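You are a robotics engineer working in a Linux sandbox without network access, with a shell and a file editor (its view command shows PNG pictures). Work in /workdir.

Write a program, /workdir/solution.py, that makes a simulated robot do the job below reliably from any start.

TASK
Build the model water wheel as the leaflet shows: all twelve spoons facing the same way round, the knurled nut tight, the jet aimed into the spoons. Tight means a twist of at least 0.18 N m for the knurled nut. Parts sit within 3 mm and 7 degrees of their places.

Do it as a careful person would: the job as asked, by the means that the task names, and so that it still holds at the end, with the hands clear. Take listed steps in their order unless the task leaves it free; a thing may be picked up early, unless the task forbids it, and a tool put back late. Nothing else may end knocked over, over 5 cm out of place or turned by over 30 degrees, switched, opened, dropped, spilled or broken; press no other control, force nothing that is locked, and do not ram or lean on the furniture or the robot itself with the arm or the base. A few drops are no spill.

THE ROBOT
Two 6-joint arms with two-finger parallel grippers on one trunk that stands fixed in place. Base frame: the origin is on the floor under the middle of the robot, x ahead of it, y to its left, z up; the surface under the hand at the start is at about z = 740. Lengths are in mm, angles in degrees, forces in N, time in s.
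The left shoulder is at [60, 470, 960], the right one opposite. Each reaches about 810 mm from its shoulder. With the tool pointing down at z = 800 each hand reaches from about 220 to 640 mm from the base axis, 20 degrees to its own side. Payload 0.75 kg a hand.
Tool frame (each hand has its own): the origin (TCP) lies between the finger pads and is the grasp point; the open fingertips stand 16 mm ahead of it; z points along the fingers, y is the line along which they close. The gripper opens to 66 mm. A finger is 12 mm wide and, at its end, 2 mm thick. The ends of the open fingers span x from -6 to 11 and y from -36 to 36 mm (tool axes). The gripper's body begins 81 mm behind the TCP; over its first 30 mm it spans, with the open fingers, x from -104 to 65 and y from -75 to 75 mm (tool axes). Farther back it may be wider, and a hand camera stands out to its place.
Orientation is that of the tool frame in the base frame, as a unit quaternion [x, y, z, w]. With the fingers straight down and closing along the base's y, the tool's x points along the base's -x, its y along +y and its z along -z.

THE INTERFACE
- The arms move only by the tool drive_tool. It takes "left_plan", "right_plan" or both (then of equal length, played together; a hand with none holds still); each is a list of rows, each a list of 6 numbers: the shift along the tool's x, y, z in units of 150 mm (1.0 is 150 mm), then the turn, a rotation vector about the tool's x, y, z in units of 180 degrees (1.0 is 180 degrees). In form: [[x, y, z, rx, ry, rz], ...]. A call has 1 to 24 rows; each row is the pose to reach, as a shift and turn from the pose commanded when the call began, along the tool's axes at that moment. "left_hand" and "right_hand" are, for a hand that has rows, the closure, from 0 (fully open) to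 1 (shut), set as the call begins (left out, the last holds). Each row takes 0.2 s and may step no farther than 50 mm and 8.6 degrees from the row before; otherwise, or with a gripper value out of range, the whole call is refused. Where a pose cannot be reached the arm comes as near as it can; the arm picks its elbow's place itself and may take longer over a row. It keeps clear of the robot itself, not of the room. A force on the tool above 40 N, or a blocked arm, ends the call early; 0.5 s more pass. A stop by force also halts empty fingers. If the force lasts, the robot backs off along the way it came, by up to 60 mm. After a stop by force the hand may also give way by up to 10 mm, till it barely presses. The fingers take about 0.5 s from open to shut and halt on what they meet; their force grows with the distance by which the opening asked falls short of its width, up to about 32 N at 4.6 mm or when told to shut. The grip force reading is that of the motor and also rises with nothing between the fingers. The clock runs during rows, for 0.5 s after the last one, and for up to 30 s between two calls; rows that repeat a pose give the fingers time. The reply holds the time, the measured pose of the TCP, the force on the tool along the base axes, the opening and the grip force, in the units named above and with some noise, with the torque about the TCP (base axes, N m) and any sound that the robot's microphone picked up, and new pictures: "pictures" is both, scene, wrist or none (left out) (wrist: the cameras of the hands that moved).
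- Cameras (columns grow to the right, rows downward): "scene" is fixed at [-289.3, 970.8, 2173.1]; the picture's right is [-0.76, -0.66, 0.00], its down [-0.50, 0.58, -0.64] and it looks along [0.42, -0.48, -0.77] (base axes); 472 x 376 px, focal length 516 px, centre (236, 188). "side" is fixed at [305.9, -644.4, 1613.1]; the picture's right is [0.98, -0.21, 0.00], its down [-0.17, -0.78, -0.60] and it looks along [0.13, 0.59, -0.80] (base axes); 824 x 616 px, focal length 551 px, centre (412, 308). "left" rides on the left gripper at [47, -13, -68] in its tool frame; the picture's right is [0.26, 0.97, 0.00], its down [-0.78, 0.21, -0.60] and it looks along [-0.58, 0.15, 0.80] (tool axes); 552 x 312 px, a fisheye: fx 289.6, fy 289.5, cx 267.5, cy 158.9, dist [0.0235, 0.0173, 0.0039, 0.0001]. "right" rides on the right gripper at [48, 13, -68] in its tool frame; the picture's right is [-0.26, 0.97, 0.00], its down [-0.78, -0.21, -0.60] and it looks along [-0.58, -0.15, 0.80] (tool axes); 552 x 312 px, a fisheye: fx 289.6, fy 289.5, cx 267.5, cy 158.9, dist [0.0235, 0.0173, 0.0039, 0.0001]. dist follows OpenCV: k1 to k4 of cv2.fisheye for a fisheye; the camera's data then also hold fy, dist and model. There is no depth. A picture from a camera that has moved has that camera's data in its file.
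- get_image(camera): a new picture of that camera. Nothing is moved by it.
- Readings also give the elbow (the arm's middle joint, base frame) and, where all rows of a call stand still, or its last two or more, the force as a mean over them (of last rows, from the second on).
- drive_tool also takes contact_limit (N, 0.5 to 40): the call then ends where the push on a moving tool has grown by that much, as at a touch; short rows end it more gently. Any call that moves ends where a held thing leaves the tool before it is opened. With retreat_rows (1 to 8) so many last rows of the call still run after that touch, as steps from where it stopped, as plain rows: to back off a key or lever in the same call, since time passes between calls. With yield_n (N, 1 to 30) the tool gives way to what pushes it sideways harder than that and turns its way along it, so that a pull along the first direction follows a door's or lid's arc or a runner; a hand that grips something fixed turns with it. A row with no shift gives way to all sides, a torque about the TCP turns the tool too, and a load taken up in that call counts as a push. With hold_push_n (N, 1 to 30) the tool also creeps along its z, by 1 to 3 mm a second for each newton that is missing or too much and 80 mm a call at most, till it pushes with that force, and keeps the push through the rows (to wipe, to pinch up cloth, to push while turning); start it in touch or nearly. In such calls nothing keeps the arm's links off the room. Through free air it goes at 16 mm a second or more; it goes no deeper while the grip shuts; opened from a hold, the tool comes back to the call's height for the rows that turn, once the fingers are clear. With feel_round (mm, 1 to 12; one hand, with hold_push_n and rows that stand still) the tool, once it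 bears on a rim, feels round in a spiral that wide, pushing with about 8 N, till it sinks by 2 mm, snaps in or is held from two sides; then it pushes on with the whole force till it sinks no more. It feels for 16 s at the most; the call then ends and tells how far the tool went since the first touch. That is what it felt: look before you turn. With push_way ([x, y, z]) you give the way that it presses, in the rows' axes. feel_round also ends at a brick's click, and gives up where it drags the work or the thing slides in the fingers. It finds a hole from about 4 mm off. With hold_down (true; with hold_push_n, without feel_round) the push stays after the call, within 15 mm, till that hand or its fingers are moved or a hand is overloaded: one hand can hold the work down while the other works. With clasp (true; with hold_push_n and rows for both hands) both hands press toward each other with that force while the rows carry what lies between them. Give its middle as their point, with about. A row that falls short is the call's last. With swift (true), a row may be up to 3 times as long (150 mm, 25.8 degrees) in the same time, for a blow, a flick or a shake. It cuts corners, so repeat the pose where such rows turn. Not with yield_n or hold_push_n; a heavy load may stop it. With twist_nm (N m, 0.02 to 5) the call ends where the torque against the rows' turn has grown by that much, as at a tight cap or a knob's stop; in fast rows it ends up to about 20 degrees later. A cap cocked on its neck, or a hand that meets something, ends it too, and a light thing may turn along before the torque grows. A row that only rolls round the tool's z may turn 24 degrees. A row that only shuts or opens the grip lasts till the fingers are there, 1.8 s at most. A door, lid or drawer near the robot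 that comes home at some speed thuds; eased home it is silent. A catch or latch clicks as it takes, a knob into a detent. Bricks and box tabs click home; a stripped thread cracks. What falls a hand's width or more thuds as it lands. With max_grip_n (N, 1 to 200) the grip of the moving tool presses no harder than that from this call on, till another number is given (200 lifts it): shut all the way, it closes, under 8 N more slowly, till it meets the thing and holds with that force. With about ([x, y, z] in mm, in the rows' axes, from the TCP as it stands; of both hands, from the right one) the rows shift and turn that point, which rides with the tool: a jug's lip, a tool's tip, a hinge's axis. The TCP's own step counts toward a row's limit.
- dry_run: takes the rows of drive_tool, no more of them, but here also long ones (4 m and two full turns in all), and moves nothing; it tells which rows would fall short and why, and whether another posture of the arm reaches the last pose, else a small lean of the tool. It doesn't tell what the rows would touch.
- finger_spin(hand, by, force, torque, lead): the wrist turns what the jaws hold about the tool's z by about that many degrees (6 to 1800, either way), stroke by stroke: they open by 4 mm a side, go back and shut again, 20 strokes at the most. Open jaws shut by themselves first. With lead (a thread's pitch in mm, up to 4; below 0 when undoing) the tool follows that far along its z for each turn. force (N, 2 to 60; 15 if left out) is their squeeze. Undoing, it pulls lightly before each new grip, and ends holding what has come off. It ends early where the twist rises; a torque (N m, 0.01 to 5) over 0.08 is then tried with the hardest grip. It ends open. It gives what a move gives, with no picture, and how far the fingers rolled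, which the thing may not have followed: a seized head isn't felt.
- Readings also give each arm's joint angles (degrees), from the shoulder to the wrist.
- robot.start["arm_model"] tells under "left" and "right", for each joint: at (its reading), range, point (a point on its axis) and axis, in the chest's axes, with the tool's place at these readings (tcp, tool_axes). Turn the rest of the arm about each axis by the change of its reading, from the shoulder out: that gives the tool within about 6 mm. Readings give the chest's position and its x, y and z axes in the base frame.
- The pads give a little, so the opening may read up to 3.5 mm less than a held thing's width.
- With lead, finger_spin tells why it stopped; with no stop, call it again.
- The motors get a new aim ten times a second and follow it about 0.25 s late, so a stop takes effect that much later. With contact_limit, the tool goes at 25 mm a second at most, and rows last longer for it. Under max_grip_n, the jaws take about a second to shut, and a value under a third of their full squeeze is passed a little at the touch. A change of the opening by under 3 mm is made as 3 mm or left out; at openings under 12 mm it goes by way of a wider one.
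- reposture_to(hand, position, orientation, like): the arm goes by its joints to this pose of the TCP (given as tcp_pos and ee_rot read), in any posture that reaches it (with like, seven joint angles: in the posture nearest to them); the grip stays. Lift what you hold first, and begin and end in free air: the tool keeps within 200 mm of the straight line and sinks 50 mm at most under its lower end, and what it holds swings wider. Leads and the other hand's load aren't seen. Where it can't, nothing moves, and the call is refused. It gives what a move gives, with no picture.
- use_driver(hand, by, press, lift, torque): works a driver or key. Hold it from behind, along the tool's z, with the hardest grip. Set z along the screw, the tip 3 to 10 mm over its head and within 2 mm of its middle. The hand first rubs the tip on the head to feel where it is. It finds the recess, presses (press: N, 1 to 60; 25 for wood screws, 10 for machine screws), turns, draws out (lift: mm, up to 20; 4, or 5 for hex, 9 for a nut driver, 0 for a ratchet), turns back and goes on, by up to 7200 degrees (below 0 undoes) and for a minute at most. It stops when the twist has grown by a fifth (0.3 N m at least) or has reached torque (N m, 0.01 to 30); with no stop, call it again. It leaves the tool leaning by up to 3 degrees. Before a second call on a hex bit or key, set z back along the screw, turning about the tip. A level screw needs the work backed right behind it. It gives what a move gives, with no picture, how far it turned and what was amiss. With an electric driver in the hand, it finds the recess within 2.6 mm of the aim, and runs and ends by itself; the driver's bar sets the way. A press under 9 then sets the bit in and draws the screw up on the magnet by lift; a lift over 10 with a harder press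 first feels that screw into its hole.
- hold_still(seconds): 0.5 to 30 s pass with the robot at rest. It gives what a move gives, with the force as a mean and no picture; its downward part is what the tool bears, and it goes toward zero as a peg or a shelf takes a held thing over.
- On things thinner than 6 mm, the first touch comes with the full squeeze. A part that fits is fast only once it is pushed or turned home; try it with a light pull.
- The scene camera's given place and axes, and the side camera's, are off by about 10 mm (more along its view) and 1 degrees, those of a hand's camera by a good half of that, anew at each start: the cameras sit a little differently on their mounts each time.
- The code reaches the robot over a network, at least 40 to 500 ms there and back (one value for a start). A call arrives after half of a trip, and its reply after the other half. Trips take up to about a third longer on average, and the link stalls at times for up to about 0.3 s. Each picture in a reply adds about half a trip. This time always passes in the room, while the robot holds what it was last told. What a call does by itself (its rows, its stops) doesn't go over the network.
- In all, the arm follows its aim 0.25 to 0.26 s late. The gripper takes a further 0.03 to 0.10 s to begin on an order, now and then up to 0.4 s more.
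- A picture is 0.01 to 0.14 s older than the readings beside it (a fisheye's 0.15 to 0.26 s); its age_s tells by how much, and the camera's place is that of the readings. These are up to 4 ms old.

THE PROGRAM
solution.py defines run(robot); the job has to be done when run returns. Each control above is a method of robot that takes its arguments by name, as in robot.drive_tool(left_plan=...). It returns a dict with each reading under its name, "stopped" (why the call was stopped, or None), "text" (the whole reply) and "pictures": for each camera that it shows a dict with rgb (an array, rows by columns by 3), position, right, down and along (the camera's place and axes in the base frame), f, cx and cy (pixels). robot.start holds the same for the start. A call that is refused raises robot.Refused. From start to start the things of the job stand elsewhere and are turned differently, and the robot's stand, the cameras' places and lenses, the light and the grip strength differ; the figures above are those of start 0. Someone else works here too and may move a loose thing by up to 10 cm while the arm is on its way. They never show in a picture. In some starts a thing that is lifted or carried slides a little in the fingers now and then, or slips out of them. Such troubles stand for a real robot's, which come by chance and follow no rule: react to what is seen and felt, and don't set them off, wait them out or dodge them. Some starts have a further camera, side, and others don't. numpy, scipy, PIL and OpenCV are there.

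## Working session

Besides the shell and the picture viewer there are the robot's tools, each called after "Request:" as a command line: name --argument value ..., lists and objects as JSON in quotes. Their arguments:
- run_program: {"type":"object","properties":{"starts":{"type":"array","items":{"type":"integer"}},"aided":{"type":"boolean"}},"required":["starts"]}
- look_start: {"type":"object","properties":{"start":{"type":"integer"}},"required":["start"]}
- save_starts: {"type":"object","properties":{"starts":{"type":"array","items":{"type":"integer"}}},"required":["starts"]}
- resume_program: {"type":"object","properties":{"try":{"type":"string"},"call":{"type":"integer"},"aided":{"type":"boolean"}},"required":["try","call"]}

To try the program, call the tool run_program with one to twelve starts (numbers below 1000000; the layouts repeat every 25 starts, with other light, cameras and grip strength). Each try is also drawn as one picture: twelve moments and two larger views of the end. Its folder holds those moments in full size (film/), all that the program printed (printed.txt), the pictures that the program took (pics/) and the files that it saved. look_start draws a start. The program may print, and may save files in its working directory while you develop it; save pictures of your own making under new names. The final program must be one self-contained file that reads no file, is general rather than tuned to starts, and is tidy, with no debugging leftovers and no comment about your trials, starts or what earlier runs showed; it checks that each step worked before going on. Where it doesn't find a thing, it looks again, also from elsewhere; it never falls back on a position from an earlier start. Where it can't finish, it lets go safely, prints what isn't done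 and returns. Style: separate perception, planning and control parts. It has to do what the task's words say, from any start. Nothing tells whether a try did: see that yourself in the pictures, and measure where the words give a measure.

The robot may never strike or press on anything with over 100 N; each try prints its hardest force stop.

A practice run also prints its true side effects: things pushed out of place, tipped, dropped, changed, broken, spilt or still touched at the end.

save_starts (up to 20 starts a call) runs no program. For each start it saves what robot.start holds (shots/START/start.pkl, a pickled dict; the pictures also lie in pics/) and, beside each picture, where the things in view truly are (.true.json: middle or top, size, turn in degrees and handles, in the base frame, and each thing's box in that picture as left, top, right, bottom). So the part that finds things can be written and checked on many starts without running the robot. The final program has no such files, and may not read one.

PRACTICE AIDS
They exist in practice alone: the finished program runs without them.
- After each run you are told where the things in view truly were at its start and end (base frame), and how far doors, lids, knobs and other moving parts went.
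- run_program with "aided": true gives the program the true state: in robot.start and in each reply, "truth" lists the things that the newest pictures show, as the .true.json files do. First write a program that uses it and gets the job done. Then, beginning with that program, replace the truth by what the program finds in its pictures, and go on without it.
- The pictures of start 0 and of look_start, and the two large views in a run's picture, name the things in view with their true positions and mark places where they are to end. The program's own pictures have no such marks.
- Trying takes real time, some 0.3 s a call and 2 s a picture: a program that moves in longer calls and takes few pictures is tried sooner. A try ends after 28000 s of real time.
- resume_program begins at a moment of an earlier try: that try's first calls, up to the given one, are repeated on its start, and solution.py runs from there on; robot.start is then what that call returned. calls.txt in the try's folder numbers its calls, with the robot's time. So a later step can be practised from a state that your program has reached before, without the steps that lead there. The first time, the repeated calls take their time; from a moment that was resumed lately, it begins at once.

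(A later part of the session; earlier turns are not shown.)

```bash
cd /workdir; cat src/40_view.py src/50_find.py src/55_calibrate.py
```

```text
# ----------------------------------------------------------------------------------------------------------------
# Perception: pictures, and models laid over them
# ----------------------------------------------------------------------------------------------------------------

FAINT = 0.025
Trace = namedtuple('Trace', 'ids points across pixels steps')
Match = namedtuple('Match', 'slopes offsets weights')


class Calibration:
    """How an arm and its camera truly lie, given what is read.

    The errors are those of the six joints, a step of the shoulder, and a step of the camera on its mount. wood is
    the table's colour as this camera sees it.
    """

    SD = np.r_[0.8, 0.8, 0.8, 3, 2.5, 3, 4, 4, 4, 0.4, 0.4, 0.05, 5, 5, 5, 0.6, 0.6, 0.6]
    GIVE = np.array([0, 0, -0.04, -0.2, -0.28, 0])

    def __init__(self, side, mount):
        self.side, self.mount, self.errors = side, mount, np.zeros(18)
        self.wood = np.zeros(3, np.float32)

    @property
    def base(self):
        return turn_about(SHOULDERS[self.side], nudge(self.errors[6:12]))

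    @property
    def eye(self):
        """The camera's pose in the tool's frame."""
        return self.mount @ nudge(self.errors[12:])

    def frames(self, joints):
        bent = joints + self.errors[:6] + self.GIVE * weight_torques(self.side, joints)
        return self.base @ joint_frames(self.side, bent)

    def tool(self, joints):
        return self.frames(joints)[-1]

    def rough_joints(self, poses):
        """The readings at which the tool is at these poses, without the give of the wrist."""
        return solve_joints(self.side, inverse(self.base) @ np.asarray(poses)) - self.errors[:6]

    def joints(self, pose):
        rough = self.rough_joints(pose)
        return rough - self.GIVE * weight_torques(self.side, rough)

    def slopes(self, joints):
        """The step of the camera (in the base frame) for each of the errors."""
        frames = self.frames(joints)
        turns = [adjoint(frame)[:, 3 + axis] for frame, axis in zip(frames, JOINT_AXES)]
        return np.c_[np.transpose(turns), adjoint(shift(SHOULDERS[self.side])), adjoint(frames[-1] @ self.eye)]


class View:
    """A picture of a hand's camera. free marks where its own fingers are not; blinds are things held before it."""

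    def __init__(self, picture, calibration, joints, gap):
        self.rgb = np.ascontiguousarray(picture['rgb'][..., :3])
        self.focal = np.array([picture['f'], picture['fy']])
        self.middle = np.array([picture['cx'], picture['cy']])
        self.lens = np.array(picture['dist'])
        self.calibration, self.joints, self.gap = calibration, joints, gap
        self.tensors, self.blinds = {}, []
        self.locate()

    @property
    def place(self):
        return self.pose[:3, 3]

    def locate(self, margin=3):
        self.tool = self.calibration.tool(self.joints)
        self.pose = self.tool @ self.calibration.eye
        self.free = np.ones(self.rgb.shape[:2], np.uint8)
        for pose in finger_poses(self.gap):
            for slab in np.round(self.pixels(apply(self.tool @ pose, FINGER_SLABS))).astype(np.int32):
                cv2.fillConvexPoly(self.free, cv2.convexHull(slab), 0)
        self.free = cv2.erode(self.free, np.ones((2 * margin + 1,) * 2), borderValue=0)

    def bend(self, angle):
        square, k = angle * angle, self.lens
        return 1 + square * (k[0] + square * (k[1] + square * (k[2] + square * k[3])))

    def pixels(self, points):
        local = (points - self.place) @ self.pose[:3, :3]
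        radius = np.hypot(local[..., 0], local[..., 1]) + 1e-9
        angle = np.arctan2(radius, local[..., 2])
        return self.middle + self.focal * local[..., :2] * (angle * self.bend(angle) / radius)[..., None]

    def shows(self, pixels):
        return sample(self.free, pixels, cv2.INTER_NEAREST) > 0

    def colours(self, rgb):
        """Brightness, red over green and green over blue, as logarithms, and less those of the table's wood."""
        mix = np.array([[0.35, 0.45, 0.2], [1.6, -1.6, 0], [0, 0.8, -0.8]], np.float32)
        return cv2.transform(np.log(rgb.astype(np.float32) + 18), mix) - self.calibration.wood

    def tensor(self, blur):
        """How sharply the picture changes, and in which way (as a doubled angle)."""
        if blur not in self.tensors:
            smooth = cv2.GaussianBlur(self.colours(self.rgb), (0, 0), blur)
            gx, gy = (cv2.Sobel(smooth, -1, a, 1 - a, scale=np.hypot(blur, 1) / 8) for a in (1, 0))
            total = np.ones((1, 3), np.float32)
            self.tensors[blur] = cv2.merge([cv2.transform(gx * gx - gy * gy, total), cv2.transform(2 * gx * gy, total)])
        return self.tensors[blur]


def sample(image, pixels, how=cv2.INTER_LINEAR):
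    """The image's values at any array of pixels; zero outside."""
    flat = pixels.reshape(-1, 2).astype(np.float32)
    padded = np.zeros((len(flat) // 512 + 1, 512, 2), np.float32)
    padded.reshape(-1, 2)[:len(flat)] = flat
    values = cv2.remap(image, padded, None, how).reshape((-1,) + image.shape[2:])
    return values[:len(flat)].reshape(pixels.shape[:-1] + image.shape[2:])


def in_line(view, a, b):
    """Whether two things may overlap in a view."""
    ways = [thing.centre - view.place for thing in (a, b)]
    sizes = [np.arcsin(min(1.0, thing.shape.radius / np.linalg.norm(way))) for thing, way in zip((a, b), ways)]
    return angle_between(*ways) < np.degrees(sum(sizes))


def unhidden(view, thing, points, others):
    """Which points of a thing are not behind one of the others."""
    seen = np.ones(len(points), bool)
    for other in (*others, *view.blinds):
        if other is not thing and seen.any() and in_line(view, thing, other):
            back = inverse(other.pose)
            seen[seen] = ~other.shape.hides(apply(back, points[seen] + 1.5 * UP), apply(back, view.place))
    return seen


def trace_edges(view, thing, others=(), most=None):
    """Where the edges of a thing should show in a view. A step is one pixel across the edge."""
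    ids, across = thing.shape.edges(apply(inverse(thing.pose), view.place), most)
    points = apply(thing.pose, thing.shape.points[ids])
    pixels = view.pixels(points)
    seen = view.shows(pixels)
    seen[seen] = unhidden(view, thing, points[seen], others)
    points, pixels, across = points[seen], pixels[seen], across[seen] @ thing.pose[:3, :3].T
    reach = np.linalg.norm(points - view.place, axis=1, keepdims=True) / view.focal[0]
    return Trace(ids[seen], points, across / reach, pixels, view.pixels(points + across * reach) - pixels)


def edge_strength(view, pixels, steps, blur):
    way = unit(steps)
    tensor = sample(view.tensor(blur), pixels)
    along = tensor[..., 0] * (way[..., 0] ** 2 - way[..., 1] ** 2) + tensor[..., 1] * 2 * way[..., 0] * way[..., 1]
    return np.sqrt(np.maximum(2 * along - np.hypot(tensor[..., 0], tensor[..., 1]), 0))


def match_edges(view, trace, spread):
    """For each traced point, the three best edges of the picture nearby; spread (pixels) is how far off it may be."""
    blur = 0.8 if spread < 2.5 else 2.0
    stride = max(0.5, blur / 2)
    count = np.ceil((2.5 * spread + 1) / stride) + 1
    offsets = np.arange(-count, count + 1) * stride
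    pixels = trace.pixels[:, None] + trace.steps[:, None] * offsets[:, None]
    strength = edge_strength(view, pixels, trace.steps[:, None], blur)
    left, here, right = strength[:, :-2], strength[:, 1:-1], strength[:, 2:]
    peaks = here * ((here > left) & (here >= right) & view.shows(pixels[:, 1:-1]))
    best = np.argsort(-peaks, axis=1)[:, :3]
    left, here, right, peaks = (np.take_along_axis(a, best, 1) for a in (left, here, right, peaks))
    fine = np.clip(0.5 * (right - left) / np.maximum(2 * here - left - right, 1e-6), -0.5, 0.5)
    slopes = np.c_[trace.across, np.radians(cross(trace.points, trace.across))]
    return Match(slopes, offsets[best + 1] + fine * stride, peaks ** 2 / (peaks ** 2 + FAINT ** 2))


def best_step(blocks, sd, gone, spread):
    """The change of some unknowns that lays traced points on their edges.

    A block is a match, the unknowns that bear on it, and the step in the base frame that each of them causes.
    """
    step = np.zeros(len(gone))
    blocks = [(match, columns, match.slopes @ steps) for match, columns, steps in blocks]
    for narrowing in (1.0, 0.85, 0.7, 0.6):
        matrix, pull = np.diag(1 / np.square(sd)), -gone / np.square(sd)
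        for match, columns, slopes in blocks:
            misses = (match.offsets - (slopes @ step[columns])[:, None]) / (spread * narrowing)
            likely = match.weights * np.exp(-0.5 * misses ** 2)
            share = slopes.T / ((likely.sum(1) + 0.25) * (4 + spread ** 2))
            matrix[np.ix_(columns, columns)] += (share * likely.sum(1)) @ slopes
            pull[columns] += share @ (likely * match.offsets).sum(1)
        step = np.linalg.solve(matrix, pull)
    return step


def align(views, thing, sd, spreads, others=(), pivot=None, most=300):
    """A copy of the thing, moved till its edges lie on those of the pictures. Each spread is one round.

    sd says how far it may be off, as a step along the axes of the pivot (by default upright, at the thing's centre).
    """
    pivot = shift(thing.centre) if pivot is None else pivot
    others = [other for other in others if other is not thing]
    found, gone = Thing(thing.shape, thing.pose), np.zeros(6)
    for spread in spreads:
        steps = adjoint(shift(apply(pivot, gone[:3]) - pivot[:3, 3]) @ pivot)
        traces = [(view, trace_edges(view, found, others, most)) for view in views]
        blocks = [(match_edges(view, trace, spread), np.arange(6), steps) for view, trace in traces if len(trace.ids)]
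        gone = gone + best_step(blocks, sd, gone, spread)
        found.pose = pivot @ nudge(gone) @ inverse(pivot) @ thing.pose
    return found


def support(view, trace, slack=1.0):
    """For each traced point, how clearly (0 to 1) the picture has an edge there."""
    match = match_edges(view, trace, slack)
    return (match.weights * np.exp(-0.5 * (match.offsets / slack) ** 2)).max(1)
# ----------------------------------------------------------------------------------------------------------------
# Perception: finding things
# ----------------------------------------------------------------------------------------------------------------

GOOD_MERIT, FAIR_MERIT = 0.8, 0.66


def ramp(values, low, high):
    return np.clip((values - low) / (high - low), 0, 1)


def glare(colours):
    return 0.6 * ramp(colours[..., 0], 0.35, 0.55)


def brass(colours):
    return np.maximum(ramp(colours[..., 2], 0.02, 0.16) * ramp(colours[..., 1], 0.55, 0.35), glare(colours))


def copper(colours):
    return np.maximum(ramp(colours[..., 1], 0.15, 0.4) * ramp(colours[..., 2], -0.3, -0.15), 0.7 * glare(colours))


def red_paint(colours):
    return ramp(colours[..., 1], 0.35, 0.7) * ramp(colours[..., 2], 0.0, -0.15)


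def dark_wood(colours):
    return ramp(colours[..., 1], 0.0, 0.15) * ramp(colours[..., 1], 0.7, 0.5) * ramp(colours[..., 2], 0.05, -0.05)


def pale_wood(colours):
    return (ramp(colours[..., 1], -0.02, -0.12) * ramp(colours[..., 1], -0.45, -0.35) * ramp(colours[..., 0], -0.45, -0.15)
            * ramp(colours[..., 2], -0.3, -0.22) * ramp(colours[..., 2], 0.08, 0.0))


def turned(poses, step, span=360):
    return [rz(yaw) @ pose for pose in poses for yaw in range(0, span, step)]


def leaning(angle):
    return [rz(yaw) @ rx(angle) @ rz(-yaw) for yaw in range(0, 360, 45)]


Looks = namedtuple('Looks', 'tint heights rests twins')
RING_RESTS = [rx(0), *leaning(25), *turned([rx(90)], 20, 180)]
LOOKS = {
    HUB: Looks(dark_wood, (19, 31), turned([rx(0)], 5, 30), turned([rx(0)], 30, 90)),
    COVER: Looks(red_paint, (6, 16), [rx(0), *leaning(15)], [rx(0), rx(180)]),
    WASHER: Looks(copper, (8, 13, 18, 25), RING_RESTS, [rx(0)]),
    NOZZLE: Looks(copper, (18, 29, 40, 51), turned([rx(90), rx(-90), *[ry(a) for a in range(0, 360, 30)]], 20), [rx(0), rx(180)]),
    PULLEY: Looks(pale_wood, (18, 23, 28, 35), RING_RESTS, turned([rx(0)], 22, 80)),
    SPOON: Looks(brass, (7, 13, 19, 25, 31), turned([rx(-90), rx(0), rx(180)], 10), [rx(a) for a in (0, 90, 180, 270)]),
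    NUT: Looks(brass, (12, 17, 22, 29), RING_RESTS, [rx(0)])}


class Chart:
    """Views laid on a level plane and averaged: their colours, a tint, and their edges as doubled angles."""

    def __init__(self, views, z, bounds, cell, tint=None):
        (x0, y0), (x1, y1) = bounds
        self.points = np.moveaxis(np.mgrid[x0:x1:cell, y0:y1:cell, z:z + 1][..., 0], 0, -1).astype(np.float32)
        self.cell = cell
        sums = np.zeros(self.points.shape[:2] + (7,), np.float32)
        for view in views:
            reach = 1.5 * (view.place[2] - z)
            first, last = (np.maximum((view.place[:2] + r - bounds[0]) / cell, 0).astype(int) for r in (-reach, reach))
            window = slice(first[0], last[0]), slice(first[1], last[1])
            points = self.points[window]
            if min(points.shape[:2]) < 5:
                continue
            pixels = view.pixels(points)
            weight = cv2.erode(sample(view.free, pixels, cv2.INTER_NEAREST), np.ones((5, 5)))
            if weight.any():
                weight = weight * np.square(np.square(unit(points - view.place)[..., 2]))
                colours = view.colours(sample(cv2.GaussianBlur(view.rgb, (0, 0), 0.45 * cell), pixels))
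                gx, gy = (cv2.Sobel(colours, -1, 1 - a, a, scale=1 / 8) for a in (1, 0))
                edges = np.dstack([dot(gx, gx) - dot(gy, gy), 2 * dot(gx, gy)])
                edges /= np.hypot(edges[..., :1], edges[..., 1:]) + 0.05 ** 2
                sums[window] += np.dstack([colours, edges, tint(colours) if tint else 0 * weight, np.ones_like(weight)]) * weight[..., None]
        self.seen = sums[..., 6] > 0.1
        self.colours = sums[..., :3] / (sums[..., 6:] + 1e-6)
        self.layers = cv2.split(sums[..., 3:6] / (sums[..., 6:] + 0.1))


def stencil(shape, pose, cell):
    """What a shape looks like from above, to go with the layers of a chart."""
    ids, across = shape.edges(apply(inverse(pose), 2000 * UP))
    outline, (ax, ay, _) = apply(pose, shape.points[ids]), (across @ pose[:3, :3].T).T
    half = int(shape.radius / cell) + 2
    kernels = []
    for points, values in ((outline, ax * ax - ay * ay), (outline, 2 * ax * ay), (apply(pose, shape.skin), 0.6)):
        kernel = np.zeros((2 * half + 1,) * 2, np.float32)
        np.add.at(kernel, tuple(np.round(points[:, :2] / cell).astype(int).T + half), values)
        kernels.append(cv2.GaussianBlur(kernel, (3, 3), 0.6) / len(points))
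    return kernels


def proposals(charts, shape, rests, count, apart):
    """The best places for a shape in any of these orientations; no two are both near and turned alike."""
    found, cell = [], charts[0].cell
    for rest in rests:
        centred = rest @ shift(-shape.centre)
        kernels = stencil(shape, centred, cell)
        scores = np.array([sum(cv2.filter2D(layer, -1, kernel, borderType=cv2.BORDER_CONSTANT)
                               for layer, kernel in zip(chart.layers, kernels)) for chart in charts])
        best = scores.max(0)
        peaks = np.argwhere(best == cv2.dilate(best, np.ones((int(2 * apart / cell) + 1,) * 2)))
        for x, y in peaks[np.argsort(-best[tuple(peaks.T)])[:count]]:
            found.append((best[x, y], Thing(shape, shift(charts[scores[:, x, y].argmax()].points[x, y]) @ centred)))
    kept = []
    for score, thing in sorted(found, key=lambda item: -item[0]):
        if not any(np.linalg.norm((thing.centre - other.centre)[:2]) < apart and alike(thing, other) for _, other in kept):
            kept.append((score, thing))
            if len(kept) == count:
                break
    return kept


def alike(a, b):
    """Whether two things of one shape are turned much the same way."""
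    return all(angle_between(a.pose[:3, axis], b.pose[:3, axis]) < 35 for axis in ((0, 2) if a.shape is NOZZLE else (0,)))


def best_views(views, point, count):
    """Those views that show a point best."""
    around = point + 20 * np.array([[1, 0, 0], [-1, 0, 0], [0, 1, 0], [0, -1, 0], [0, 0, 0]])
    merits = [view.shows(view.pixels(around)).mean() ** 2 * (view.place - point)[2] / np.square(view.place - point).sum()
              for view in views]
    return [views[k] for k in np.argsort(merits)[::-1][:count] if merits[k] > 0]


def edge_share(views, thing, others=(), slack=1.0):
    """How much of a thing's edges the views bear out."""
    values = np.concatenate([[0.0]] + [support(view, trace_edges(view, thing, others, 300), slack) for view in views])
    return values.sum() / (len(values) + 10)


def tint_share(views, thing, others=()):
    """How much of a thing has the right colour in the views."""
    points, values = apply(thing.pose, thing.shape.outline), [[0.0]]
    for view in views:
        pixels = view.pixels(points + 0.1 * (thing.centre - points))
        seen = view.shows(pixels) & unhidden(view, thing, points, others)
        values.append(LOOKS[thing.shape].tint(view.colours(sample(view.rgb, pixels)[None]))[0, seen])
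    return np.concatenate(values).mean()


def merit(views, thing, others=(), slack=1.0):
    tint = tint_share(views, thing, others) if thing.shape in LOOKS else 0.7
    return edge_share(views, thing, others, slack) + 0.4 * tint


def overlap(thing, others):
    """How much of a thing lies in the space that other parts take."""
    return (distances_to([other for other in others if other.shape in LOOKS], apply(thing.pose, thing.shape.inner)) < 0.5).mean()


def find_landmark(views, shape, bounds):
    """The rack, the tray or the stand, flat on the table."""
    chart = Chart(views, TABLE + (19 if shape is STAND else MAT), np.array(bounds), 4.0)
    found = []
    for _, guess in proposals([chart], shape, turned([rx(0)], 3, 180), 3, 20):
        near = best_views(views, guess.centre, 8)
        for yaw in (0, 90, 180, 270):
            pose = shift(*guess.centre[:2], TABLE) @ rz(heading(guess.pose[:2, 0]) + yaw)
            thing = align(near, Thing(shape, pose), FLAT_SD, (7, 5, 3), pivot=pose, most=250)
            found.append((edge_share(near, thing, slack=2.0), thing))
    return max(found, key=lambda item: item[0])[1]


def settle(views, guess, others):
    """The best fit near a guess, among the ways of lying that look alike from above; and its merit."""
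    shape, sd = guess.shape, np.array([8, 8, 8, 15, 15, 15])
    near = best_views(views, guess.centre, 6)
    tries = [align(near[:4], Thing(shape, guess.pose @ turn_about(shape.centre, twin)), sd, (6, 4, 2.4), most=120)
             for twin in LOOKS[shape].twins]
    tries = sorted(tries, key=lambda thing: -merit(near[:4], thing, slack=1.5))[:2]
    tries = [align(near, thing, sd, (2.4, 1.5, 1.2), others, most=200) for thing in tries]
    return max(((merit(near, thing, others), thing) for thing in tries), key=lambda item: item[0])


def windows(views, shape, scene, known, bounds):
    """Parts of the table that have the colour of a shape and are not taken by a known thing; the likeliest first."""
    looks = LOOKS[shape]
    charts = [Chart(views, TABLE + height, bounds, 4.0, looks.tint) for height in (looks.heights[0], looks.heights[-1])]
    tint = np.maximum(*(chart.layers[2] for chart in charts)) * (scene.off_leaflet(charts[0].points) > -15)
    for thing in known:
        if thing.shape in LOOKS:
            cells = np.round((apply(thing.pose, thing.shape.outline)[:, 1::-1] - bounds[0, ::-1]) / 4).astype(np.int32)
            cv2.fillConvexPoly(tint, cv2.convexHull(cells), 0)
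    size = int(min(shape.radius, 50) / 5) | 1
    tint = cv2.blur(tint, (size, size))
    labels, _ = ndimage.label(cv2.dilate(np.uint8(tint > 0.22), np.ones((size, size))))
    margin = np.array([[-0.8], [0.8]]) * shape.radius
    return [bounds[0] + 4 * np.array([[x.start, y.start], [x.stop, y.stop]]) + margin
            for x, y in sorted(ndimage.find_objects(labels), key=lambda box: -tint[box].max())]


def find(views, shape, scene, known, count=1, bounds=None, raised=0.0):
    """Up to so many things of a shape, beside the known ones."""
    looks, found = LOOKS[shape], []
    bounds = scene.bounds if bounds is None else np.clip(bounds, *scene.bounds)
    while len(found) < count:
        wanted, guesses, fits = count - len(found), [], []
        for window in windows(views, shape, scene, known + found, bounds)[:wanted + 4]:
            charts = [Chart(views, TABLE + raised + height, window, 2.0, looks.tint) for height in looks.heights]
            guesses += proposals(charts, shape, looks.rests, 2 * wanted + 8, 12)
        before = len(found)
        for _, guess in sorted(guesses, key=lambda item: -item[0]):
            good = [thing for value, thing in fits if value > GOOD_MERIT + 0.05]
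            if overlap(guess, known + found + good) < 0.3 and len(fits) < 2 * wanted + 8:
                fits.append(settle(views, guess, known + found))
        for value, thing in sorted(fits, key=lambda item: -item[0]):
            if value > FAIR_MERIT and len(found) < count and overlap(thing, known + found) < 0.12:
                thing.merit = value
                found.append(thing)
        if len(found) == before:
            break
    return found
# ----------------------------------------------------------------------------------------------------------------
# Perception: calibration
# ----------------------------------------------------------------------------------------------------------------

FLAT_SD = np.array([20, 20, 0.05, 0.01, 0.01, 5])


def finger_blocks(view, spread, columns):
    """Matches for the ends of the hand's own fingers; they bear on the camera's place on its mount."""
    bare = copy.copy(view)
    bare.free = cv2.erode(np.ones_like(view.free), np.ones((5, 5)), borderValue=0)
    traces = [trace_edges(bare, Thing(FINGER_END, view.tool @ pose)) for pose in finger_poses(view.gap)]
    return [(match_edges(bare, trace, spread), columns, -adjoint(view.pose)) for trace in traces]


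def mean_view(views):
    """The mean of views of one camera: the fingers stay sharp and all else fades."""
    view = copy.copy(views[0])
    view.rgb, view.tensors = np.mean([view.rgb for view in views], 0), {}
    return view


def calibrate_eye(survey):
    fingers, calibration = survey[-1], survey[-1].calibration
    for spread in (10, 8, 6, 4, 3, 2, 1.5):
        blocks = finger_blocks(fingers, spread, np.arange(6))
        calibration.errors[12:] += best_step(blocks, Calibration.SD[12:], calibration.errors[12:], spread)
        fingers.locate()


def calibrate_wrist(survey):
    """Finds the errors of the wrist's joints roughly, as those with which the views agree best on the table's colours."""
    views, calibration = survey[:-1], survey[-1].calibration
    grid = np.mgrid[240:660:8, -500:500:8, TABLE + 8:TABLE + 9].reshape(3, -1).T
    grid = grid[grid[:, 1] * INWARD[calibration.side] < 100]
    colours = [cv2.GaussianBlur(view.colours(view.rgb)[..., 1:], (0, 0), 2) for view in views]

    def disagreement(errors):
        calibration.errors[3:6] = errors
        values, weights = [], []
        for view, colour in zip(views, colours):
            view.pose = calibration.tool(view.joints) @ calibration.eye
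            pixels = view.pixels(grid)
            values.append(sample(colour, pixels))
            weights.append(view.shows(pixels) * unit(grid - view.place)[:, 2] ** 4)
        values, weights = np.array(values), np.array(weights)[..., None]
        mean = (values * weights).sum(0) / (weights.sum(0) + 1e-9)
        return (np.minimum(abs(values - mean), 0.2) * weights).sum() / weights.sum()

    start = min(itertools.product((-4, 0, 4), (-4, 0, 4), [0]), key=disagreement)
    simplex = np.r_[[start], start + 2 * np.eye(3)]
    best = optimize.minimize(disagreement, start, method='Nelder-Mead', options=dict(initial_simplex=simplex, xatol=0.25))
    calibration.errors[3:6] = best.x


def calibrate_colour(survey):
    chart = Chart(survey[:-1], TABLE, np.array([[200, -600], [800, 600]]), 8.0)
    colours = chart.colours[chart.seen]
    wood = np.percentile(colours, 60, axis=0)
    for _ in range(5):
        wood = np.average(colours, 0, np.exp(-np.square((colours - wood) / [0.3, 0.1, 0.1]).sum(1)) + 1e-9)
    survey[-1].calibration.wood += wood


def calibrate(surveys, landmarks, spreads):
    """Adjusts the arms' calibrations, and the places of landmarks that lie flat on the table, to the views.

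    Both are given by side. The last view of each survey is the one of its fingers.
    """
    calibrations = [views[0].calibration for views in surveys.values()]
    things = list(dict.fromkeys(itertools.chain(*landmarks.values())))
    columns = {item: 18 * k + np.arange(18) for k, item in enumerate(calibrations)}
    columns.update({item: 18 * len(calibrations) + 6 * k + np.arange(6) for k, item in enumerate(things)})
    sd = np.r_[np.tile(Calibration.SD, len(calibrations)), np.tile(FLAT_SD, len(things))]
    for spread in spreads:
        blocks = []
        for side, (*views, fingers) in surveys.items():
            own = columns[fingers.calibration]
            blocks += 4 * finger_blocks(fingers, min(spread, 2), own[12:])
            for view in views:
                slopes = view.calibration.slopes(view.joints)
                blocks += [(match_edges(view, trace_edges(view, thing, landmarks[side], 400), spread),
                            np.r_[own, columns[thing]], np.c_[-slopes, adjoint(thing.pose)])
                           for thing in landmarks[side] if np.linalg.norm((thing.place - view.place)[:2]) < 480]
        gone = np.concatenate([item.errors for item in calibrations] + [np.zeros(6 * len(things))])
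        step = best_step(blocks, sd, gone, spread)
        for item in calibrations:
            item.errors += step[columns[item]]
        for thing in things:
            moved = thing.pose @ nudge(step[columns[thing]])
            thing.pose = shift(*moved[:2, 3], TABLE) @ rz(heading(moved[:2, 0]))
        for view in itertools.chain(*surveys.values()):
            view.locate()


def mismatch(surveys, mats):
    """The move that lays what the right arm has seen on what the left has seen, judged by each other's mats."""
    middle = (mats[LEFT].place + mats[RIGHT].place) / 2
    moves = np.array([shift(x, y, 0) @ turn_about(middle, rz(yaw))
                      for x, y, yaw in itertools.product(range(-36, 37, 4), range(-36, 37, 4), (-3, -1.5, 0, 1.5, 3))])
    scores = np.zeros(len(moves))
    for side, mat, poses in ((LEFT, mats[RIGHT], moves), (RIGHT, mats[LEFT], np.linalg.inv(moves))):
        for view in best_views(surveys[side][:-1], (middle + mat.place) / 2, 5):
            trace = trace_edges(view, mat, most=200)
            pixels = view.pixels(apply_each(poses, trace.points))
            strength = edge_strength(view, pixels, trace.steps, 2.0) * view.shows(pixels)
            scores += (strength / (strength + 0.05)).sum(1)
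    return moves[scores.argmax()]


def read_surveys(views):
    """Calibrates both arms by their surveys. Returns the rack, the tray and the stand."""
    surveys, mats, stands = {}, {}, {}
    for side, shape in ((LEFT, RACK), (RIGHT, TRAY)):
        own = [view for view in views if view.calibration.side == side]
        surveys[side] = own + [mean_view(own)]
        for step in (calibrate_eye, calibrate_wrist, calibrate_colour):
            step(surveys[side])
            for view in surveys[side]:
                view.locate()
        mats[side] = find_landmark(own, shape, np.array([[150, -330], [800, 330]]) - [0, 300 * INWARD[side]])
        stands[side] = find_landmark(own, STAND, [[150, -350], [800, 300]])
        calibrate({side: surveys[side]}, {side: [mats[side], stands[side]]}, (6, 4, 3, 2))
    move = mismatch(surveys, mats)
    errors = surveys[RIGHT][0].calibration.errors
    errors[0] += heading(move[:2, 0])
    errors[6:9] += apply(move, SHOULDERS[RIGHT]) - SHOULDERS[RIGHT]
    for thing in (mats[RIGHT], stands[RIGHT]):
        thing.pose = move @ thing.pose
    for view in surveys[RIGHT]:
        view.locate()
    calibrate(surveys, {side: [*mats.values(), stands[side]] for side in surveys}, (5, 4, 3, 2, 1.5, 1.2))
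    return mats[LEFT], mats[RIGHT], stands[views[-1].calibration.side]
```

```bash
cd /workdir; cat src/60_space.py src/62_grips.py src/64_plan.py src/70_arm.py
```

```text
# ----------------------------------------------------------------------------------------------------------------
# Planning: free space and routes
# ----------------------------------------------------------------------------------------------------------------

TRAVEL = np.array([9.0, 9.0, 7.0, 3.5, 4.0, 1.6])
ROUTE_ROOM = 12.0


def hand_points(gap):
    return np.r_[finger_points(gap), PALM.points]


def hand_things(tool, gap):
    return [Thing(PALM, tool)] + [Thing(FINGER, tool @ pose) for pose in finger_poses(gap)]


def travel(a, b):
    """About how far (mm) the hand goes between two sets of joint angles."""
    return np.linalg.norm((b - a) * TRAVEL, axis=-1)


def plan_route(scene, arm, goal, things):
    """Joint angles, from one to the next of which the arm can go straight, ending at the goal; None if there are none."""
    points, start = arm.points(), arm.joints

    def room(path):
        return scene.room(apply_each([arm.calibration.tool(joints) for joints in path], points), things).min(1)

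    ends = np.minimum(room([start, goal]) - 1.5, ROUTE_ROOM)

    def free(a, b):
        path = np.linspace(a, b, int(travel(a, b) / 14) + 2)
        needed = np.minimum(ends[0] + 0.1 * travel(start, path), ends[1] + 0.1 * travel(goal, path))
        return all((room(path[k::4]) >= np.minimum(needed[k::4], ROUTE_ROOM)).all() for k in range(min(4, len(path))))

    def escapes(joints):
        pose, back = arm.calibration.tool(joints), unit((SHOULDERS[arm.side] - arm.calibration.tool(joints)[:3, 3]) * [1, 1, 0])
        poses = [shift(UP * up + back * inward) @ pose for up, inward in ((50, 0), (50, 50), (110, 30), (110, 110), (0, 90))]
        poses += [shift(UP * 60) @ pose @ shift(0, 0, -60), pose @ shift(0, 0, -70)]
        return [joints] + [via for via in arm.calibration.rough_joints(poses) if joint_room(via) > 0 and free(joints, via)]

    if free(start, goal):
        return [goal]
    firsts, lasts = escapes(start), escapes(goal)
    pairs = sorted(itertools.product(firsts, lasts), key=lambda p: travel(start, p[0]) + travel(*p) + travel(p[1], goal))
    for first, last in pairs[1:]:
        if free(first, last):
            return [first, last, goal]
    for swing, reach in itertools.product((0, -20, 20), ((-5, 95), (-30, 115), (10, 65))):
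        for first, last in pairs[::3]:
            middle = (first + last) / 2
            middle[:3] = middle[0] + swing * INWARD[arm.side], *reach
            if free(first, middle) and free(middle, last):
                return [first, middle, last, goal]
    return None


def sight_line(calibration):
    """The direction (in the tool's frame) of the middle of what the camera sees beside the fingers."""
    return unit([-0.38, -0.1 * calibration.eye[1, 3] / 13, 0.92])


def viewpoint(calibration, point, height, lean, roll, veer=0.0):
    """The tool's pose from which its camera, so high above a point, looks at it."""
    turn = pointing(bearing_of(calibration.side, point) + veer, lean, roll)
    sight = turn[:3, :3] @ sight_line(calibration)
    return shift(point + sight * height / min(sight[2], -0.4)) @ turn @ shift(-calibration.eye[:3, 3])


def viewpoints(scene, arm, point, height, count, things):
    """Free poses, one after the other, from which the camera sees a point from different sides."""
    calibration = arm.calibration
    poses = np.array([viewpoint(calibration, point, height, lean, roll, veer) for lean, roll, veer in itertools.product(
        (-15, 0, 15, 30, 45), (-165, -120, -80, -40, 0, 40, 80, 120, 165), (-40, 0, 40))])
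    joints = calibration.rough_joints(poses)
    sights = unit((poses @ calibration.eye)[:, :3, 3] - point)
    costs = np.where((joint_room(joints) > 5) & (sights[:, 2] > 0.65), 3 * (1 - sights[:, 2]), np.inf)
    found, before = [], arm.joints
    while len(found) < count and np.isfinite(costs).any():
        best = np.argmin(costs + np.nan_to_num(travel(before, joints)) / 500)
        costs[best] = np.inf
        if scene.room(apply(poses[best], arm.points()), things).min() > ROUTE_ROOM:
            found.append(poses[best])
            before = joints[best]
            costs += 2 * np.exp(-np.square(sights - sights[best]).sum(1) / 0.25)
    return found


def survey_poses(calibration):
    """Poses from which the camera sees its half of the table twice over, with the wrist turned every way."""
    side = calibration.side
    stops = [(-14, 300, -12, 0), (-10, 470, 0, 0), (0, 620, 15, 10), (25, 630, 10, -20), (48, 660, 18, 0), (30, 470, -10, 15),
             (40, 320, -15, -10), (57, 500, 10, 85), (42, 480, 20, 95), (26, 400, 0, 90), (10, 420, 10, 80),
             (-8, 290, 12, 160), (-2, 450, 30, 165), (14, 570, 35, 165), (30, 400, 25, 165), (48, 580, 35, 160),
             (38, 560, 15, -100), (6, 440, 10, -90)]
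    return [viewpoint(calibration, apply(shift(SHOULDERS[side] * [1, 1, 0]) @ rz(INWARD[side] * bearing), [reach, 0, TABLE]),
                      250, lean, INWARD[side] * roll) for bearing, reach, lean, roll in stops]
# ----------------------------------------------------------------------------------------------------------------
# Planning: grips and seats
# ----------------------------------------------------------------------------------------------------------------

PINCH = np.array([3.6, 0.0, 15.15])

# pose is that of the tool in the part's frame; gap is how far the fingers open to come and to go.
Grip = namedtuple('Grip', 'pose width gap cost')

# A part goes down into its seat from so high (entry) above one of the poses, which are in the frame of the base.
Seat = namedtuple('Seat', 'base poses entry')


def pinches(frame, width, leans, depths, cost=0.0):
    """Grips that close along the frame's y, with the fingertips so deep beyond its origin."""
    gap = float(np.clip(width + 9, 14, FULL_GAP))
    return [Grip(frame @ ry(lean) @ rz(roll) @ shift(UP * depth - PINCH), width, gap,
                 cost + (wrap(lean, 180) / 60) ** 2 + 0.2 * (max(depths) - depth))
            for lean, roll, depth in itertools.product(leans, (0, 180), depths)]


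def round_pinches(height, width, leans, depths, step=20, cost=0.0):
    return [grip for yaw in range(0, 360, step)
            for grip in pinches(shift(0, 0, height) @ rz(yaw) @ rx(180), width, leans, depths, cost)]


def spoon_grips():
    grips, leans = [], range(-45, 46, 15)
    for x in (4, 9, 14, 20, 26, 32, 37):
        cost = ((x - 26) / 35) ** 2
        for turn in (90, 270):
            grips += pinches(shift(x, 0, 0) @ rx(turn), STEM_HEIGHT, leans, (2.5, 0.5), cost)
        for turn in (0, 180):
            grips += pinches(shift(x, 0, 0) @ rx(turn), 12 if x == 4 else STEM_WIDTH, leans, (2.5, -2.0), cost)
    return grips


def nozzle_grips():
    all_round = range(0, 360, 20)
    return (pinches(shift(0, 0, 16) @ rx(180), 25, all_round, (5.0,))
            + pinches(shift(0, 0, 6.4) @ rx(90), 44.8, all_round, (3.0,), 0.5)
            + [grip for yaw in (0, 90) for grip in pinches(shift(0, 0, -10) @ rz(yaw), 18.1, range(-100, 101, 20), (2.0,), 0.5)])


def approach_points(gap):
    """Points of the hand, and of the way of its fingertips as it comes."""
    tips = FINGER_RINGS[0] - UP * np.arange(5, 36, 5)[:, None, None]
    return np.concatenate([hand_points(gap)] + [apply(pose, tips[:, :4].reshape(-1, 3)) for pose in finger_poses(gap)])


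@cache
def grips_of(shape):
    """The grips of a shape in which the hand meets it with the fingertips alone."""
    upright, any_way = range(0, 61, 15), range(0, 181, 15)
    grips = {WASHER: lambda: round_pinches(0, 40, any_way, (2.0, 0.0)),
             NUT: lambda: round_pinches(0, 44.8, any_way, (3.0, 0.5)),
             PULLEY: lambda: round_pinches(0, 54, any_way, (5.0,)),
             COVER: lambda: round_pinches(10, 47.6, upright, (2.5, 0.0)),
             HUB: lambda: round_pinches(60, 16.5, upright, (4.0,), 90) + round_pinches(44, 23.6, upright, (3.0,), cost=1.0),
             SPOON: spoon_grips, NOZZLE: nozzle_grips}[shape]()
    return [grip for grip in grips if shape.distances(apply(grip.pose, approach_points(grip.gap))).min() > 2
            and shape.distances(apply(grip.pose, finger_points(grip.width))).min() > -0.7]


def seat_of(shape):
    def level(height, step, flips=(0, 180)):
        return np.array([shift(0, 0, height) @ rz(yaw) @ rx(flip) for yaw in range(0, 360, step) for flip in flips])

    slots = [rz(360 / SLOTS * k) @ shift(ROOT_RADIUS, 0, SLOT_FLOOR + STEM_HEIGHT / 2) for k in range(SLOTS)]
    return {WASHER: Seat(STAND, level(BOSS_TOP + WASHER_HEIGHT / 2, 15), AXLE_TOP - BOSS_TOP),
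            HUB: Seat(STAND, level(BOSS_TOP + WASHER_HEIGHT, 15, [0]), AXLE_TOP - BOSS_TOP - WASHER_HEIGHT),
            SPOON: Seat(HUB, np.array(slots), DRUM_TOP - SLOT_FLOOR),
            COVER: Seat(HUB, level(DRUM_TOP, 15, [0]), HUB_TOP - DRUM_TOP),
            NUT: Seat(HUB, level(THREAD_TOP + NUT_HEIGHT / 2, 15), HUB_TOP - THREAD_TOP),
            PULLEY: Seat(HUB, level(THREAD_TOP + PULLEY_HEIGHT / 2, 90), HUB_TOP - THREAD_TOP),
            NOZZLE: Seat(STAND, np.array([shift(*SOCKET, SOCKET_TOP) @ rz(-90)]), PEG_LENGTH)}[shape]


def shows_root(grip):
    """Whether a grip of a spoon leaves the root free, and in the camera's sight."""
    tip, along = apply(grip.pose, PINCH), grip.pose[:3, 2]
    return 22 < tip[0] < 31 and -5 < tip[2] < 1 and -0.7 < along[0] < -0.1 and along[2] < -0.7 and grip.pose[0, 0] < 0
# ----------------------------------------------------------------------------------------------------------------
# Planning: which hand takes a part how, and passes it on where
# ----------------------------------------------------------------------------------------------------------------

OTHER = {LEFT: RIGHT, RIGHT: LEFT}
STAND_OFF, LIFT, HOVER = 30.0, 30.0, 14.0
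PASS_COST, SHORTLIST = 4.0, 24

# Where hands may meet: the cost, x and y from the axle, and the height over the table.
MEETING_PLACES = ((0, -90, 170, 90), (0.3, -90, 170, 130), (0.6, -130, 110, 130), (1, -120, -150, 130), (1.5, -130, 0, 170))
ALL_TURNS = np.array([nudge(np.r_[0, 0, 0, turn])
                      for turn in Rotation.random(1500, np.random.default_rng(0)).as_rotvec(degrees=True)])

# A hand and its grip; meeting is the pose at which it gets the part from the other hand.
Hold = namedtuple('Hold', 'side grip meeting')
Way = namedtuple('Way', 'cost holds')


def backed(tool, times=1):
    return tool @ shift(0, 0, -times * STAND_OFF)


def reach_costs(calibration, *poses):
    """The cost of postures; each of the sets of poses has to be within reach."""
    joints = [calibration.rough_joints(some) for some in poses]
    room = np.min([joint_room(some) for some in joints], 0)
    elbow, twist = np.nan_to_num(joints[0][..., 2]), np.nan_to_num(joints[0][..., 3])
    costs = 3 * np.exp(-np.maximum(room, 0) / 7) + 2 * np.exp((LEAST_JOINTS[2] - elbow) / 25) + (twist / 90) ** 2
    return np.where(room > 2, costs, np.inf)


def squeeze_costs(room, least=1.8):
    return np.where(room > least, 4 * np.exp((least - np.maximum(room, least)) / 1.5), np.inf)


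@cache
def swept_points(width, gap):
    return np.r_[approach_points(gap), finger_points(width)].astype(np.float32)


def grip_points(grips):
    """For each grip, the points (in the part's frame) that the hand takes up as it comes and shuts."""
    return np.array([apply(grip.pose, swept_points(grip.width, grip.gap)) for grip in grips], np.float32)


def shortlist(costs, count=SHORTLIST):
    return [k for k in np.argsort(costs)[:count] if np.isfinite(costs[k])]


def cheapest(ways):
    return sorted(ways, key=lambda way: way.cost)


def pair_costs(grip, others):
    """How hard it is for two hands to have a part at once, the one by this grip and the other by each of those."""
    costs = np.full(len(others), np.inf)
    apart = [k for k, other in enumerate(others) if angle_between(grip.pose[:3, 2], other.pose[:3, 2]) > 55]
    if apart:
        hand = hand_things(grip.pose, grip.gap) + hand_things(grip.pose, grip.width)[1:]
        costs[apart] = squeeze_costs(distances_to(hand, grip_points([others[k] for k in apart])).min(1), 2.0)
    return costs


def joined(heads, tails):
    """For each way of one hold, the best of the tails to which it can pass the part."""
    found = []
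    for side in OTHER:
        own = [way for way in heads if way.holds[0].side == side]
        fitting = [way for way in tails if way.holds[0].side != side][:SHORTLIST]
        if own and fitting:
            costs = np.array([tail.cost + pair_costs(tail.holds[0].grip, [way.holds[0].grip for way in own]) for tail in fitting])
            found += [Way(way.cost + PASS_COST + costs[best, k], way.holds + fitting[best].holds)
                      for k, (way, best) in enumerate(zip(own, costs.argmin(0))) if np.isfinite(costs[best, k])]
    return cheapest(found)


class Planner:
    """Finds the ways by which parts get from where they are into their seats."""

    def __init__(self, scene, calibrations):
        self.scene, self.calibrations = scene, calibrations

    def room_costs(self, poses, grips, things):
        """For the hand with each grip on the part at each pose. It may come close to what is under it."""
        if not len(grips):
            return np.zeros(0)
        points = grip_points(grips) @ poses[..., :3, :3].swapaxes(-1, -2) + poses[..., None, :3, 3]
        return squeeze_costs(self.scene.room(points + 1.3 * UP, things).min(1))

    def pick_costs(self, side, part, grips):
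        tools = part.pose @ np.array([grip.pose for grip in grips])
        costs = reach_costs(self.calibrations[side], tools, backed(tools), shift(0, 0, LIFT) @ tools)
        costs += [grip.cost for grip in grips] + 2 * (1 + tools[:, 2, 2])
        some = np.flatnonzero(np.isfinite(costs) & (tools[:, 2, 2] < -0.4))
        costs[tools[:, 2, 2] >= -0.4] = np.inf
        costs[some] += self.room_costs(part.pose, [grips[k] for k in some], self.scene.without(part))
        return costs

    def seat_costs(self, side, shape, grips, goals, others):
        """For each grip: the cost of seating the part with it, and the best of the goals for that."""
        tools = goals[:, None] @ np.array([grip.pose for grip in grips])
        costs = reach_costs(self.calibrations[side], tools, shift(0, 0, seat_of(shape).entry + HOVER) @ tools,
                            backed(tools))
        costs[tools[..., 2, 2] > -0.45] = np.inf
        if shape is SPOON:
            costs[:, [not shows_root(grip) for grip in grips]] = np.inf
        costs += np.maximum(0, 12 - self.scene.off_leaflet(apply_each(tools, PALM.outline[::6])).min(-1))
        best, costs = costs.argmin(0), costs.min(0)
        some = np.flatnonzero(np.isfinite(costs))
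        costs[some] += self.room_costs(goals[best[some]], [grips[k] for k in some], others)
        return costs, best

    def meeting(self, shape, grips, things):
        """The cost of the best pose of a part at which the hands can have it by these grips (by side), and the pose."""
        stand = self.scene.all(STAND)[0]
        middle = np.mean([apply(grip.pose, PINCH) for grip in grips.values()], 0)
        points = np.concatenate([apply(grip.pose, hand_points(grip.gap)) for grip in grips.values()] + [shape.outline])
        best = (np.inf, None)
        for extra, x, y, height in MEETING_PLACES:
            if extra < best[0] - 1:
                poses = shift(max(stand.place[0] + x, 340), stand.place[1] + y, TABLE + height) @ ALL_TURNS @ shift(-middle)
                costs = extra + sum(reach_costs(self.calibrations[side], poses @ grip.pose, poses @ backed(grip.pose, 2))
                                    for side, grip in grips.items())
                some = np.array(shortlist(costs, 16), int)
                for k in some[self.scene.room(apply_each(poses[some], points), things).min(1) > ROUTE_ROOM][:1]:
                    best = min(best, (costs[k], poses[k]), key=lambda item: item[0])
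        return best

    def seated(self, ways, shape, goals, things):
        """Those of some ways of one hold that can end in the seat, with that added to their costs."""
        found = []
        for side in OTHER:
            own = [way for way in ways if way.holds[0].side == side]
            if own:
                costs, _ = self.seat_costs(side, shape, [way.holds[0].grip for way in own], goals, things)
                found += [Way(way.cost + cost, way.holds) for way, cost in zip(own, costs) if np.isfinite(cost)]
        return cheapest(found)

    def met(self, way, shape, things):
        """The way with a place for each of its passes."""
        cost, holds = way.cost, way.holds[:1]
        for giver, taker in zip(way.holds, way.holds[1:]):
            extra, pose = self.meeting(shape, {giver.side: giver.grip, taker.side: taker.grip}, things)
            cost, holds = cost + 0.5 * extra, holds + (taker._replace(meeting=pose),)
        return Way(cost, holds)

    def way(self, part, goals, firsts):
        """The best way from one of the first holds to one of the goals, with up to two passes; None if there is none."""
        shape, things = part.shape, self.scene.without(part)
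        found = self.seated(firsts, shape, goals, things)[:1]
        spare, tails = [Way(grip.cost, (Hold(side, grip, None),)) for side in OTHER for grip in grips_of(shape)], None
        for passes in (1, 2):
            if not firsts or found and found[0].cost < min(way.cost for way in firsts) + passes * (PASS_COST + 2):
                break
            tails = self.seated(spare, shape, goals, things) if tails is None else joined(spare, tails)
            met = (self.met(way, shape, things) for way in joined(firsts, tails)[:SHORTLIST])
            found = cheapest(found + list(itertools.islice((way for way in met if np.isfinite(way.cost)), 3)))
        return found[0] if found else None

    def way_from_table(self, part, goals):
        grips = grips_of(part.shape)
        return self.way(part, goals, [Way(cost, (Hold(side, grip, None),)) for side in OTHER
                                      for grip, cost in zip(grips, self.pick_costs(side, part, grips)) if np.isfinite(cost)])

    def stroke(self, side, centre, grips, things, most=130, step=5):
        """The grip, and the headings from first to last, of the longest clockwise turn about an upright axis."""
        headings = np.arange(720, 0, -step)
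        turns = np.array([shift(centre) @ rz(angle) for angle in headings[:360 // step]])
        best = (-np.inf, None, None)
        for grip in grips:
            joints = self.calibrations[side].rough_joints(turns @ grip.pose)
            costs = reach_costs(self.calibrations[side], turns @ grip.pose, turns @ backed(grip.pose))
            free = joint_room(joints) > 6
            free[free] = self.scene.room(apply_each(turns[free] @ grip.pose, hand_points(grip.gap)), things).min(1) > 9
            free &= abs(joints - np.roll(joints, 1, 0)).max(1) < 3 * step
            for first, count in itertools.product(range(len(turns)), range(6, most // step + 2, 2)):
                some = np.arange(first, first + count) % len(turns)
                worth = count * step / 30 - costs[some].mean() - grip.cost
                if free[some].all() and worth > best[0]:
                    best = worth, grip, headings[first:first + count]
        return best[1:]
# ----------------------------------------------------------------------------------------------------------------
# Control
# ----------------------------------------------------------------------------------------------------------------

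ROW_UNITS = np.array([150.0, 150.0, 150.0, 180.0, 180.0, 180.0])
MOST_ROWS = 24


class Arm:
    """Leads one arm, with allowance for the sag and the friction of its joints."""

    def __init__(self, robot, side):
        self.robot, self.side = robot, side
        self.read(robot.start)
        picture = robot.start['pictures'][side]
        camera = shift(picture['position'])
        camera[:3, :3] = Rotation.from_matrix(np.c_[picture['right'], picture['down'], picture['along']]).as_matrix()
        self.calibration = Calibration(side, inverse(self.reading) @ camera)
        self.command, self.sure = self.reading, False
        self.trims = np.zeros((2, 6))
        self.closure = 0.0
        self.load, self.load_views = None, []

    def read(self, reply):
        self.reading = shift(reply[self.side + '_tcp_pos'])
        self.reading[:3, :3] = Rotation.from_quat(reply[self.side + '_ee_rot']).as_matrix()
        self.joints = solve_joints(self.side, self.reading)
        self.gap = reply[self.side + '_finger_gap']
        self.force = np.array(reply[self.side + '_contact_force'])

    @property
    def pose(self):
        return self.calibration.tool(self.joints)

    def points(self):
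        """Points of the hand and of what it holds, in the tool's frame."""
        points = hand_points(self.gap)
        return points if self.load is None else np.r_[points, apply(self.load.pose, self.load.shape.outline)]

    def held(self):
        return [] if self.load is None else [Thing(self.load.shape, self.pose @ self.load.pose)]

    def things(self):
        """The arm and what it holds, as things to keep clear of."""
        frames = self.calibration.frames(self.joints)
        return hand_things(frames[-1], self.gap) + [Thing(ARM_LINK, frames[3] @ shift(0, 0, -FOREARM))] + self.held()

    def band(self, joints):
        return np.array(sag_and_friction(self.side, joints, 0.0 if self.load is None else self.load.shape.mass)) + self.trims

    def rebase(self):
        """Commands the pose at which the arm stands, so that the command is known. Only in free air."""
        joints = self.joints - self.band(self.joints)[0]
        pose, sign = tool_pose(self.side, joints), INWARD[self.side]
        like = np.insert(joints * [sign, 1, 1, sign, 1, sign], 2, 0.0)
        self.read(self.robot.reposture_to(hand=self.side, position=pose[:3, 3].tolist(), like=like.tolist(),
                                          orientation=Rotation.from_matrix(pose[:3, :3]).as_quat().tolist()))
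        self.command, self.sure = pose, True

    def play(self, poses, **options):
        """Commands poses, one to a row, with more rows between those that are too far apart."""
        rows, before = [], self.command
        for pose in poses:
            step = step_between(before, pose)
            rows += poses_between(before, pose, int(max(np.linalg.norm(step[:3]) / 47, np.linalg.norm(step[3:]) / 8.3)) + 1)
            before = pose
        for part in np.array_split(rows, -(-len(rows) // MOST_ROWS))[:-1]:
            self.call(part)
        return self.call(np.array_split(rows, -(-len(rows) // MOST_ROWS))[-1], **options)

    def call(self, rows, **options):
        plan = [(step_between(self.command, row) / ROW_UNITS).tolist() for row in rows]
        reply = self.robot.drive_tool(**{self.side + '_plan': plan, self.side + '_hand': self.closure}, **options)
        self.read(reply)
        self.command = rows[-1]
        if reply['stopped']:
            self.command, self.sure = self.reading, False
            raise Trouble(f'the {self.side} arm was stopped: {reply["stopped"]}')
        return reply

    def follow(self, aims, free=True, picture=False):
        """Leads the joints through aims, one to a row, and lets them come to rest. It learns from free moves."""
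        commands, before, push = [], self.joints, np.zeros(6)
        for aim in aims:
            push = np.clip(push + (aim - before) / 0.02, -1, 1)
            sag, friction = self.band(aim)
            commands.append(aim - sag + push * friction)
            before = aim
        commands += [commands[-1]] * 2 + [aims[-1] - sag]
        reply = self.play([tool_pose(self.side, joints) for joints in commands], pictures='wrist' if picture else 'none')
        if free:
            miss = np.clip(self.joints - aims[-1], -0.3, 0.3) * (abs(push) == 1)
            self.trims += 0.12 * np.array([miss, -miss * push])
        return self.view_of(reply) if picture else None

    def go_by(self, route, picture=False):
        """Goes through free air, straight in the joints from one end of a leg to the next."""
        aims, before = [], self.joints
        for joints in route:
            length = travel(before, joints)
            if length > 1 or joints is route[-1]:
                turn = np.linalg.norm(step_between(tool_pose(self.side, before), tool_pose(self.side, joints))[3:])
                count = int(max(length / 34, turn / 7, abs(joints - before).max() / 7.5)) + 2
                shares = np.interp(np.arange(1, count + 1), [0, 1, count - 1, count], [0, 0.5, count - 1.5, count - 1]) / (count - 1)
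                aims += list(before + np.outer(shares, joints - before))
                before = joints
        return self.follow(aims, picture=picture)

    def go_along(self, poses, free=True, picture=False):
        """Leads the tool through poses, one to a row."""
        aims = np.array([self.calibration.joints(pose) for pose in poses])
        if joint_room(aims).min() < -2:
            raise Trouble(f'the {self.side} arm cannot reach that')
        return self.follow([self.joints + 0.02 * np.clip((aims[0] - self.joints) / 0.02, -1, 1), *aims], free, picture)

    def go_straight(self, pose, pace=8.0, free=True, picture=False):
        """Goes to a pose in a straight line, by so many mm a row."""
        step = step_between(self.pose, pose)
        count = int(max(np.linalg.norm(step[:3]), 3 * np.linalg.norm(step[3:])) / pace) + 1
        return self.go_along(poses_between(self.pose, pose, count), free, picture)

    def set_gap(self, gap, **options):
        self.closure = float(np.clip(1 - gap / FULL_GAP, 0, 1))
        self.call([self.command] * 2, **options)

    def view_of(self, reply):
        view = View(reply['pictures'][self.side], self.calibration, self.joints, self.gap)
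        view.blinds = self.held()
        return view

    def look(self):
        reply = self.robot.get_image(camera=self.side)
        if self.side + '_tcp_pos' in reply:
            self.read(reply)
        return self.view_of(reply)
```

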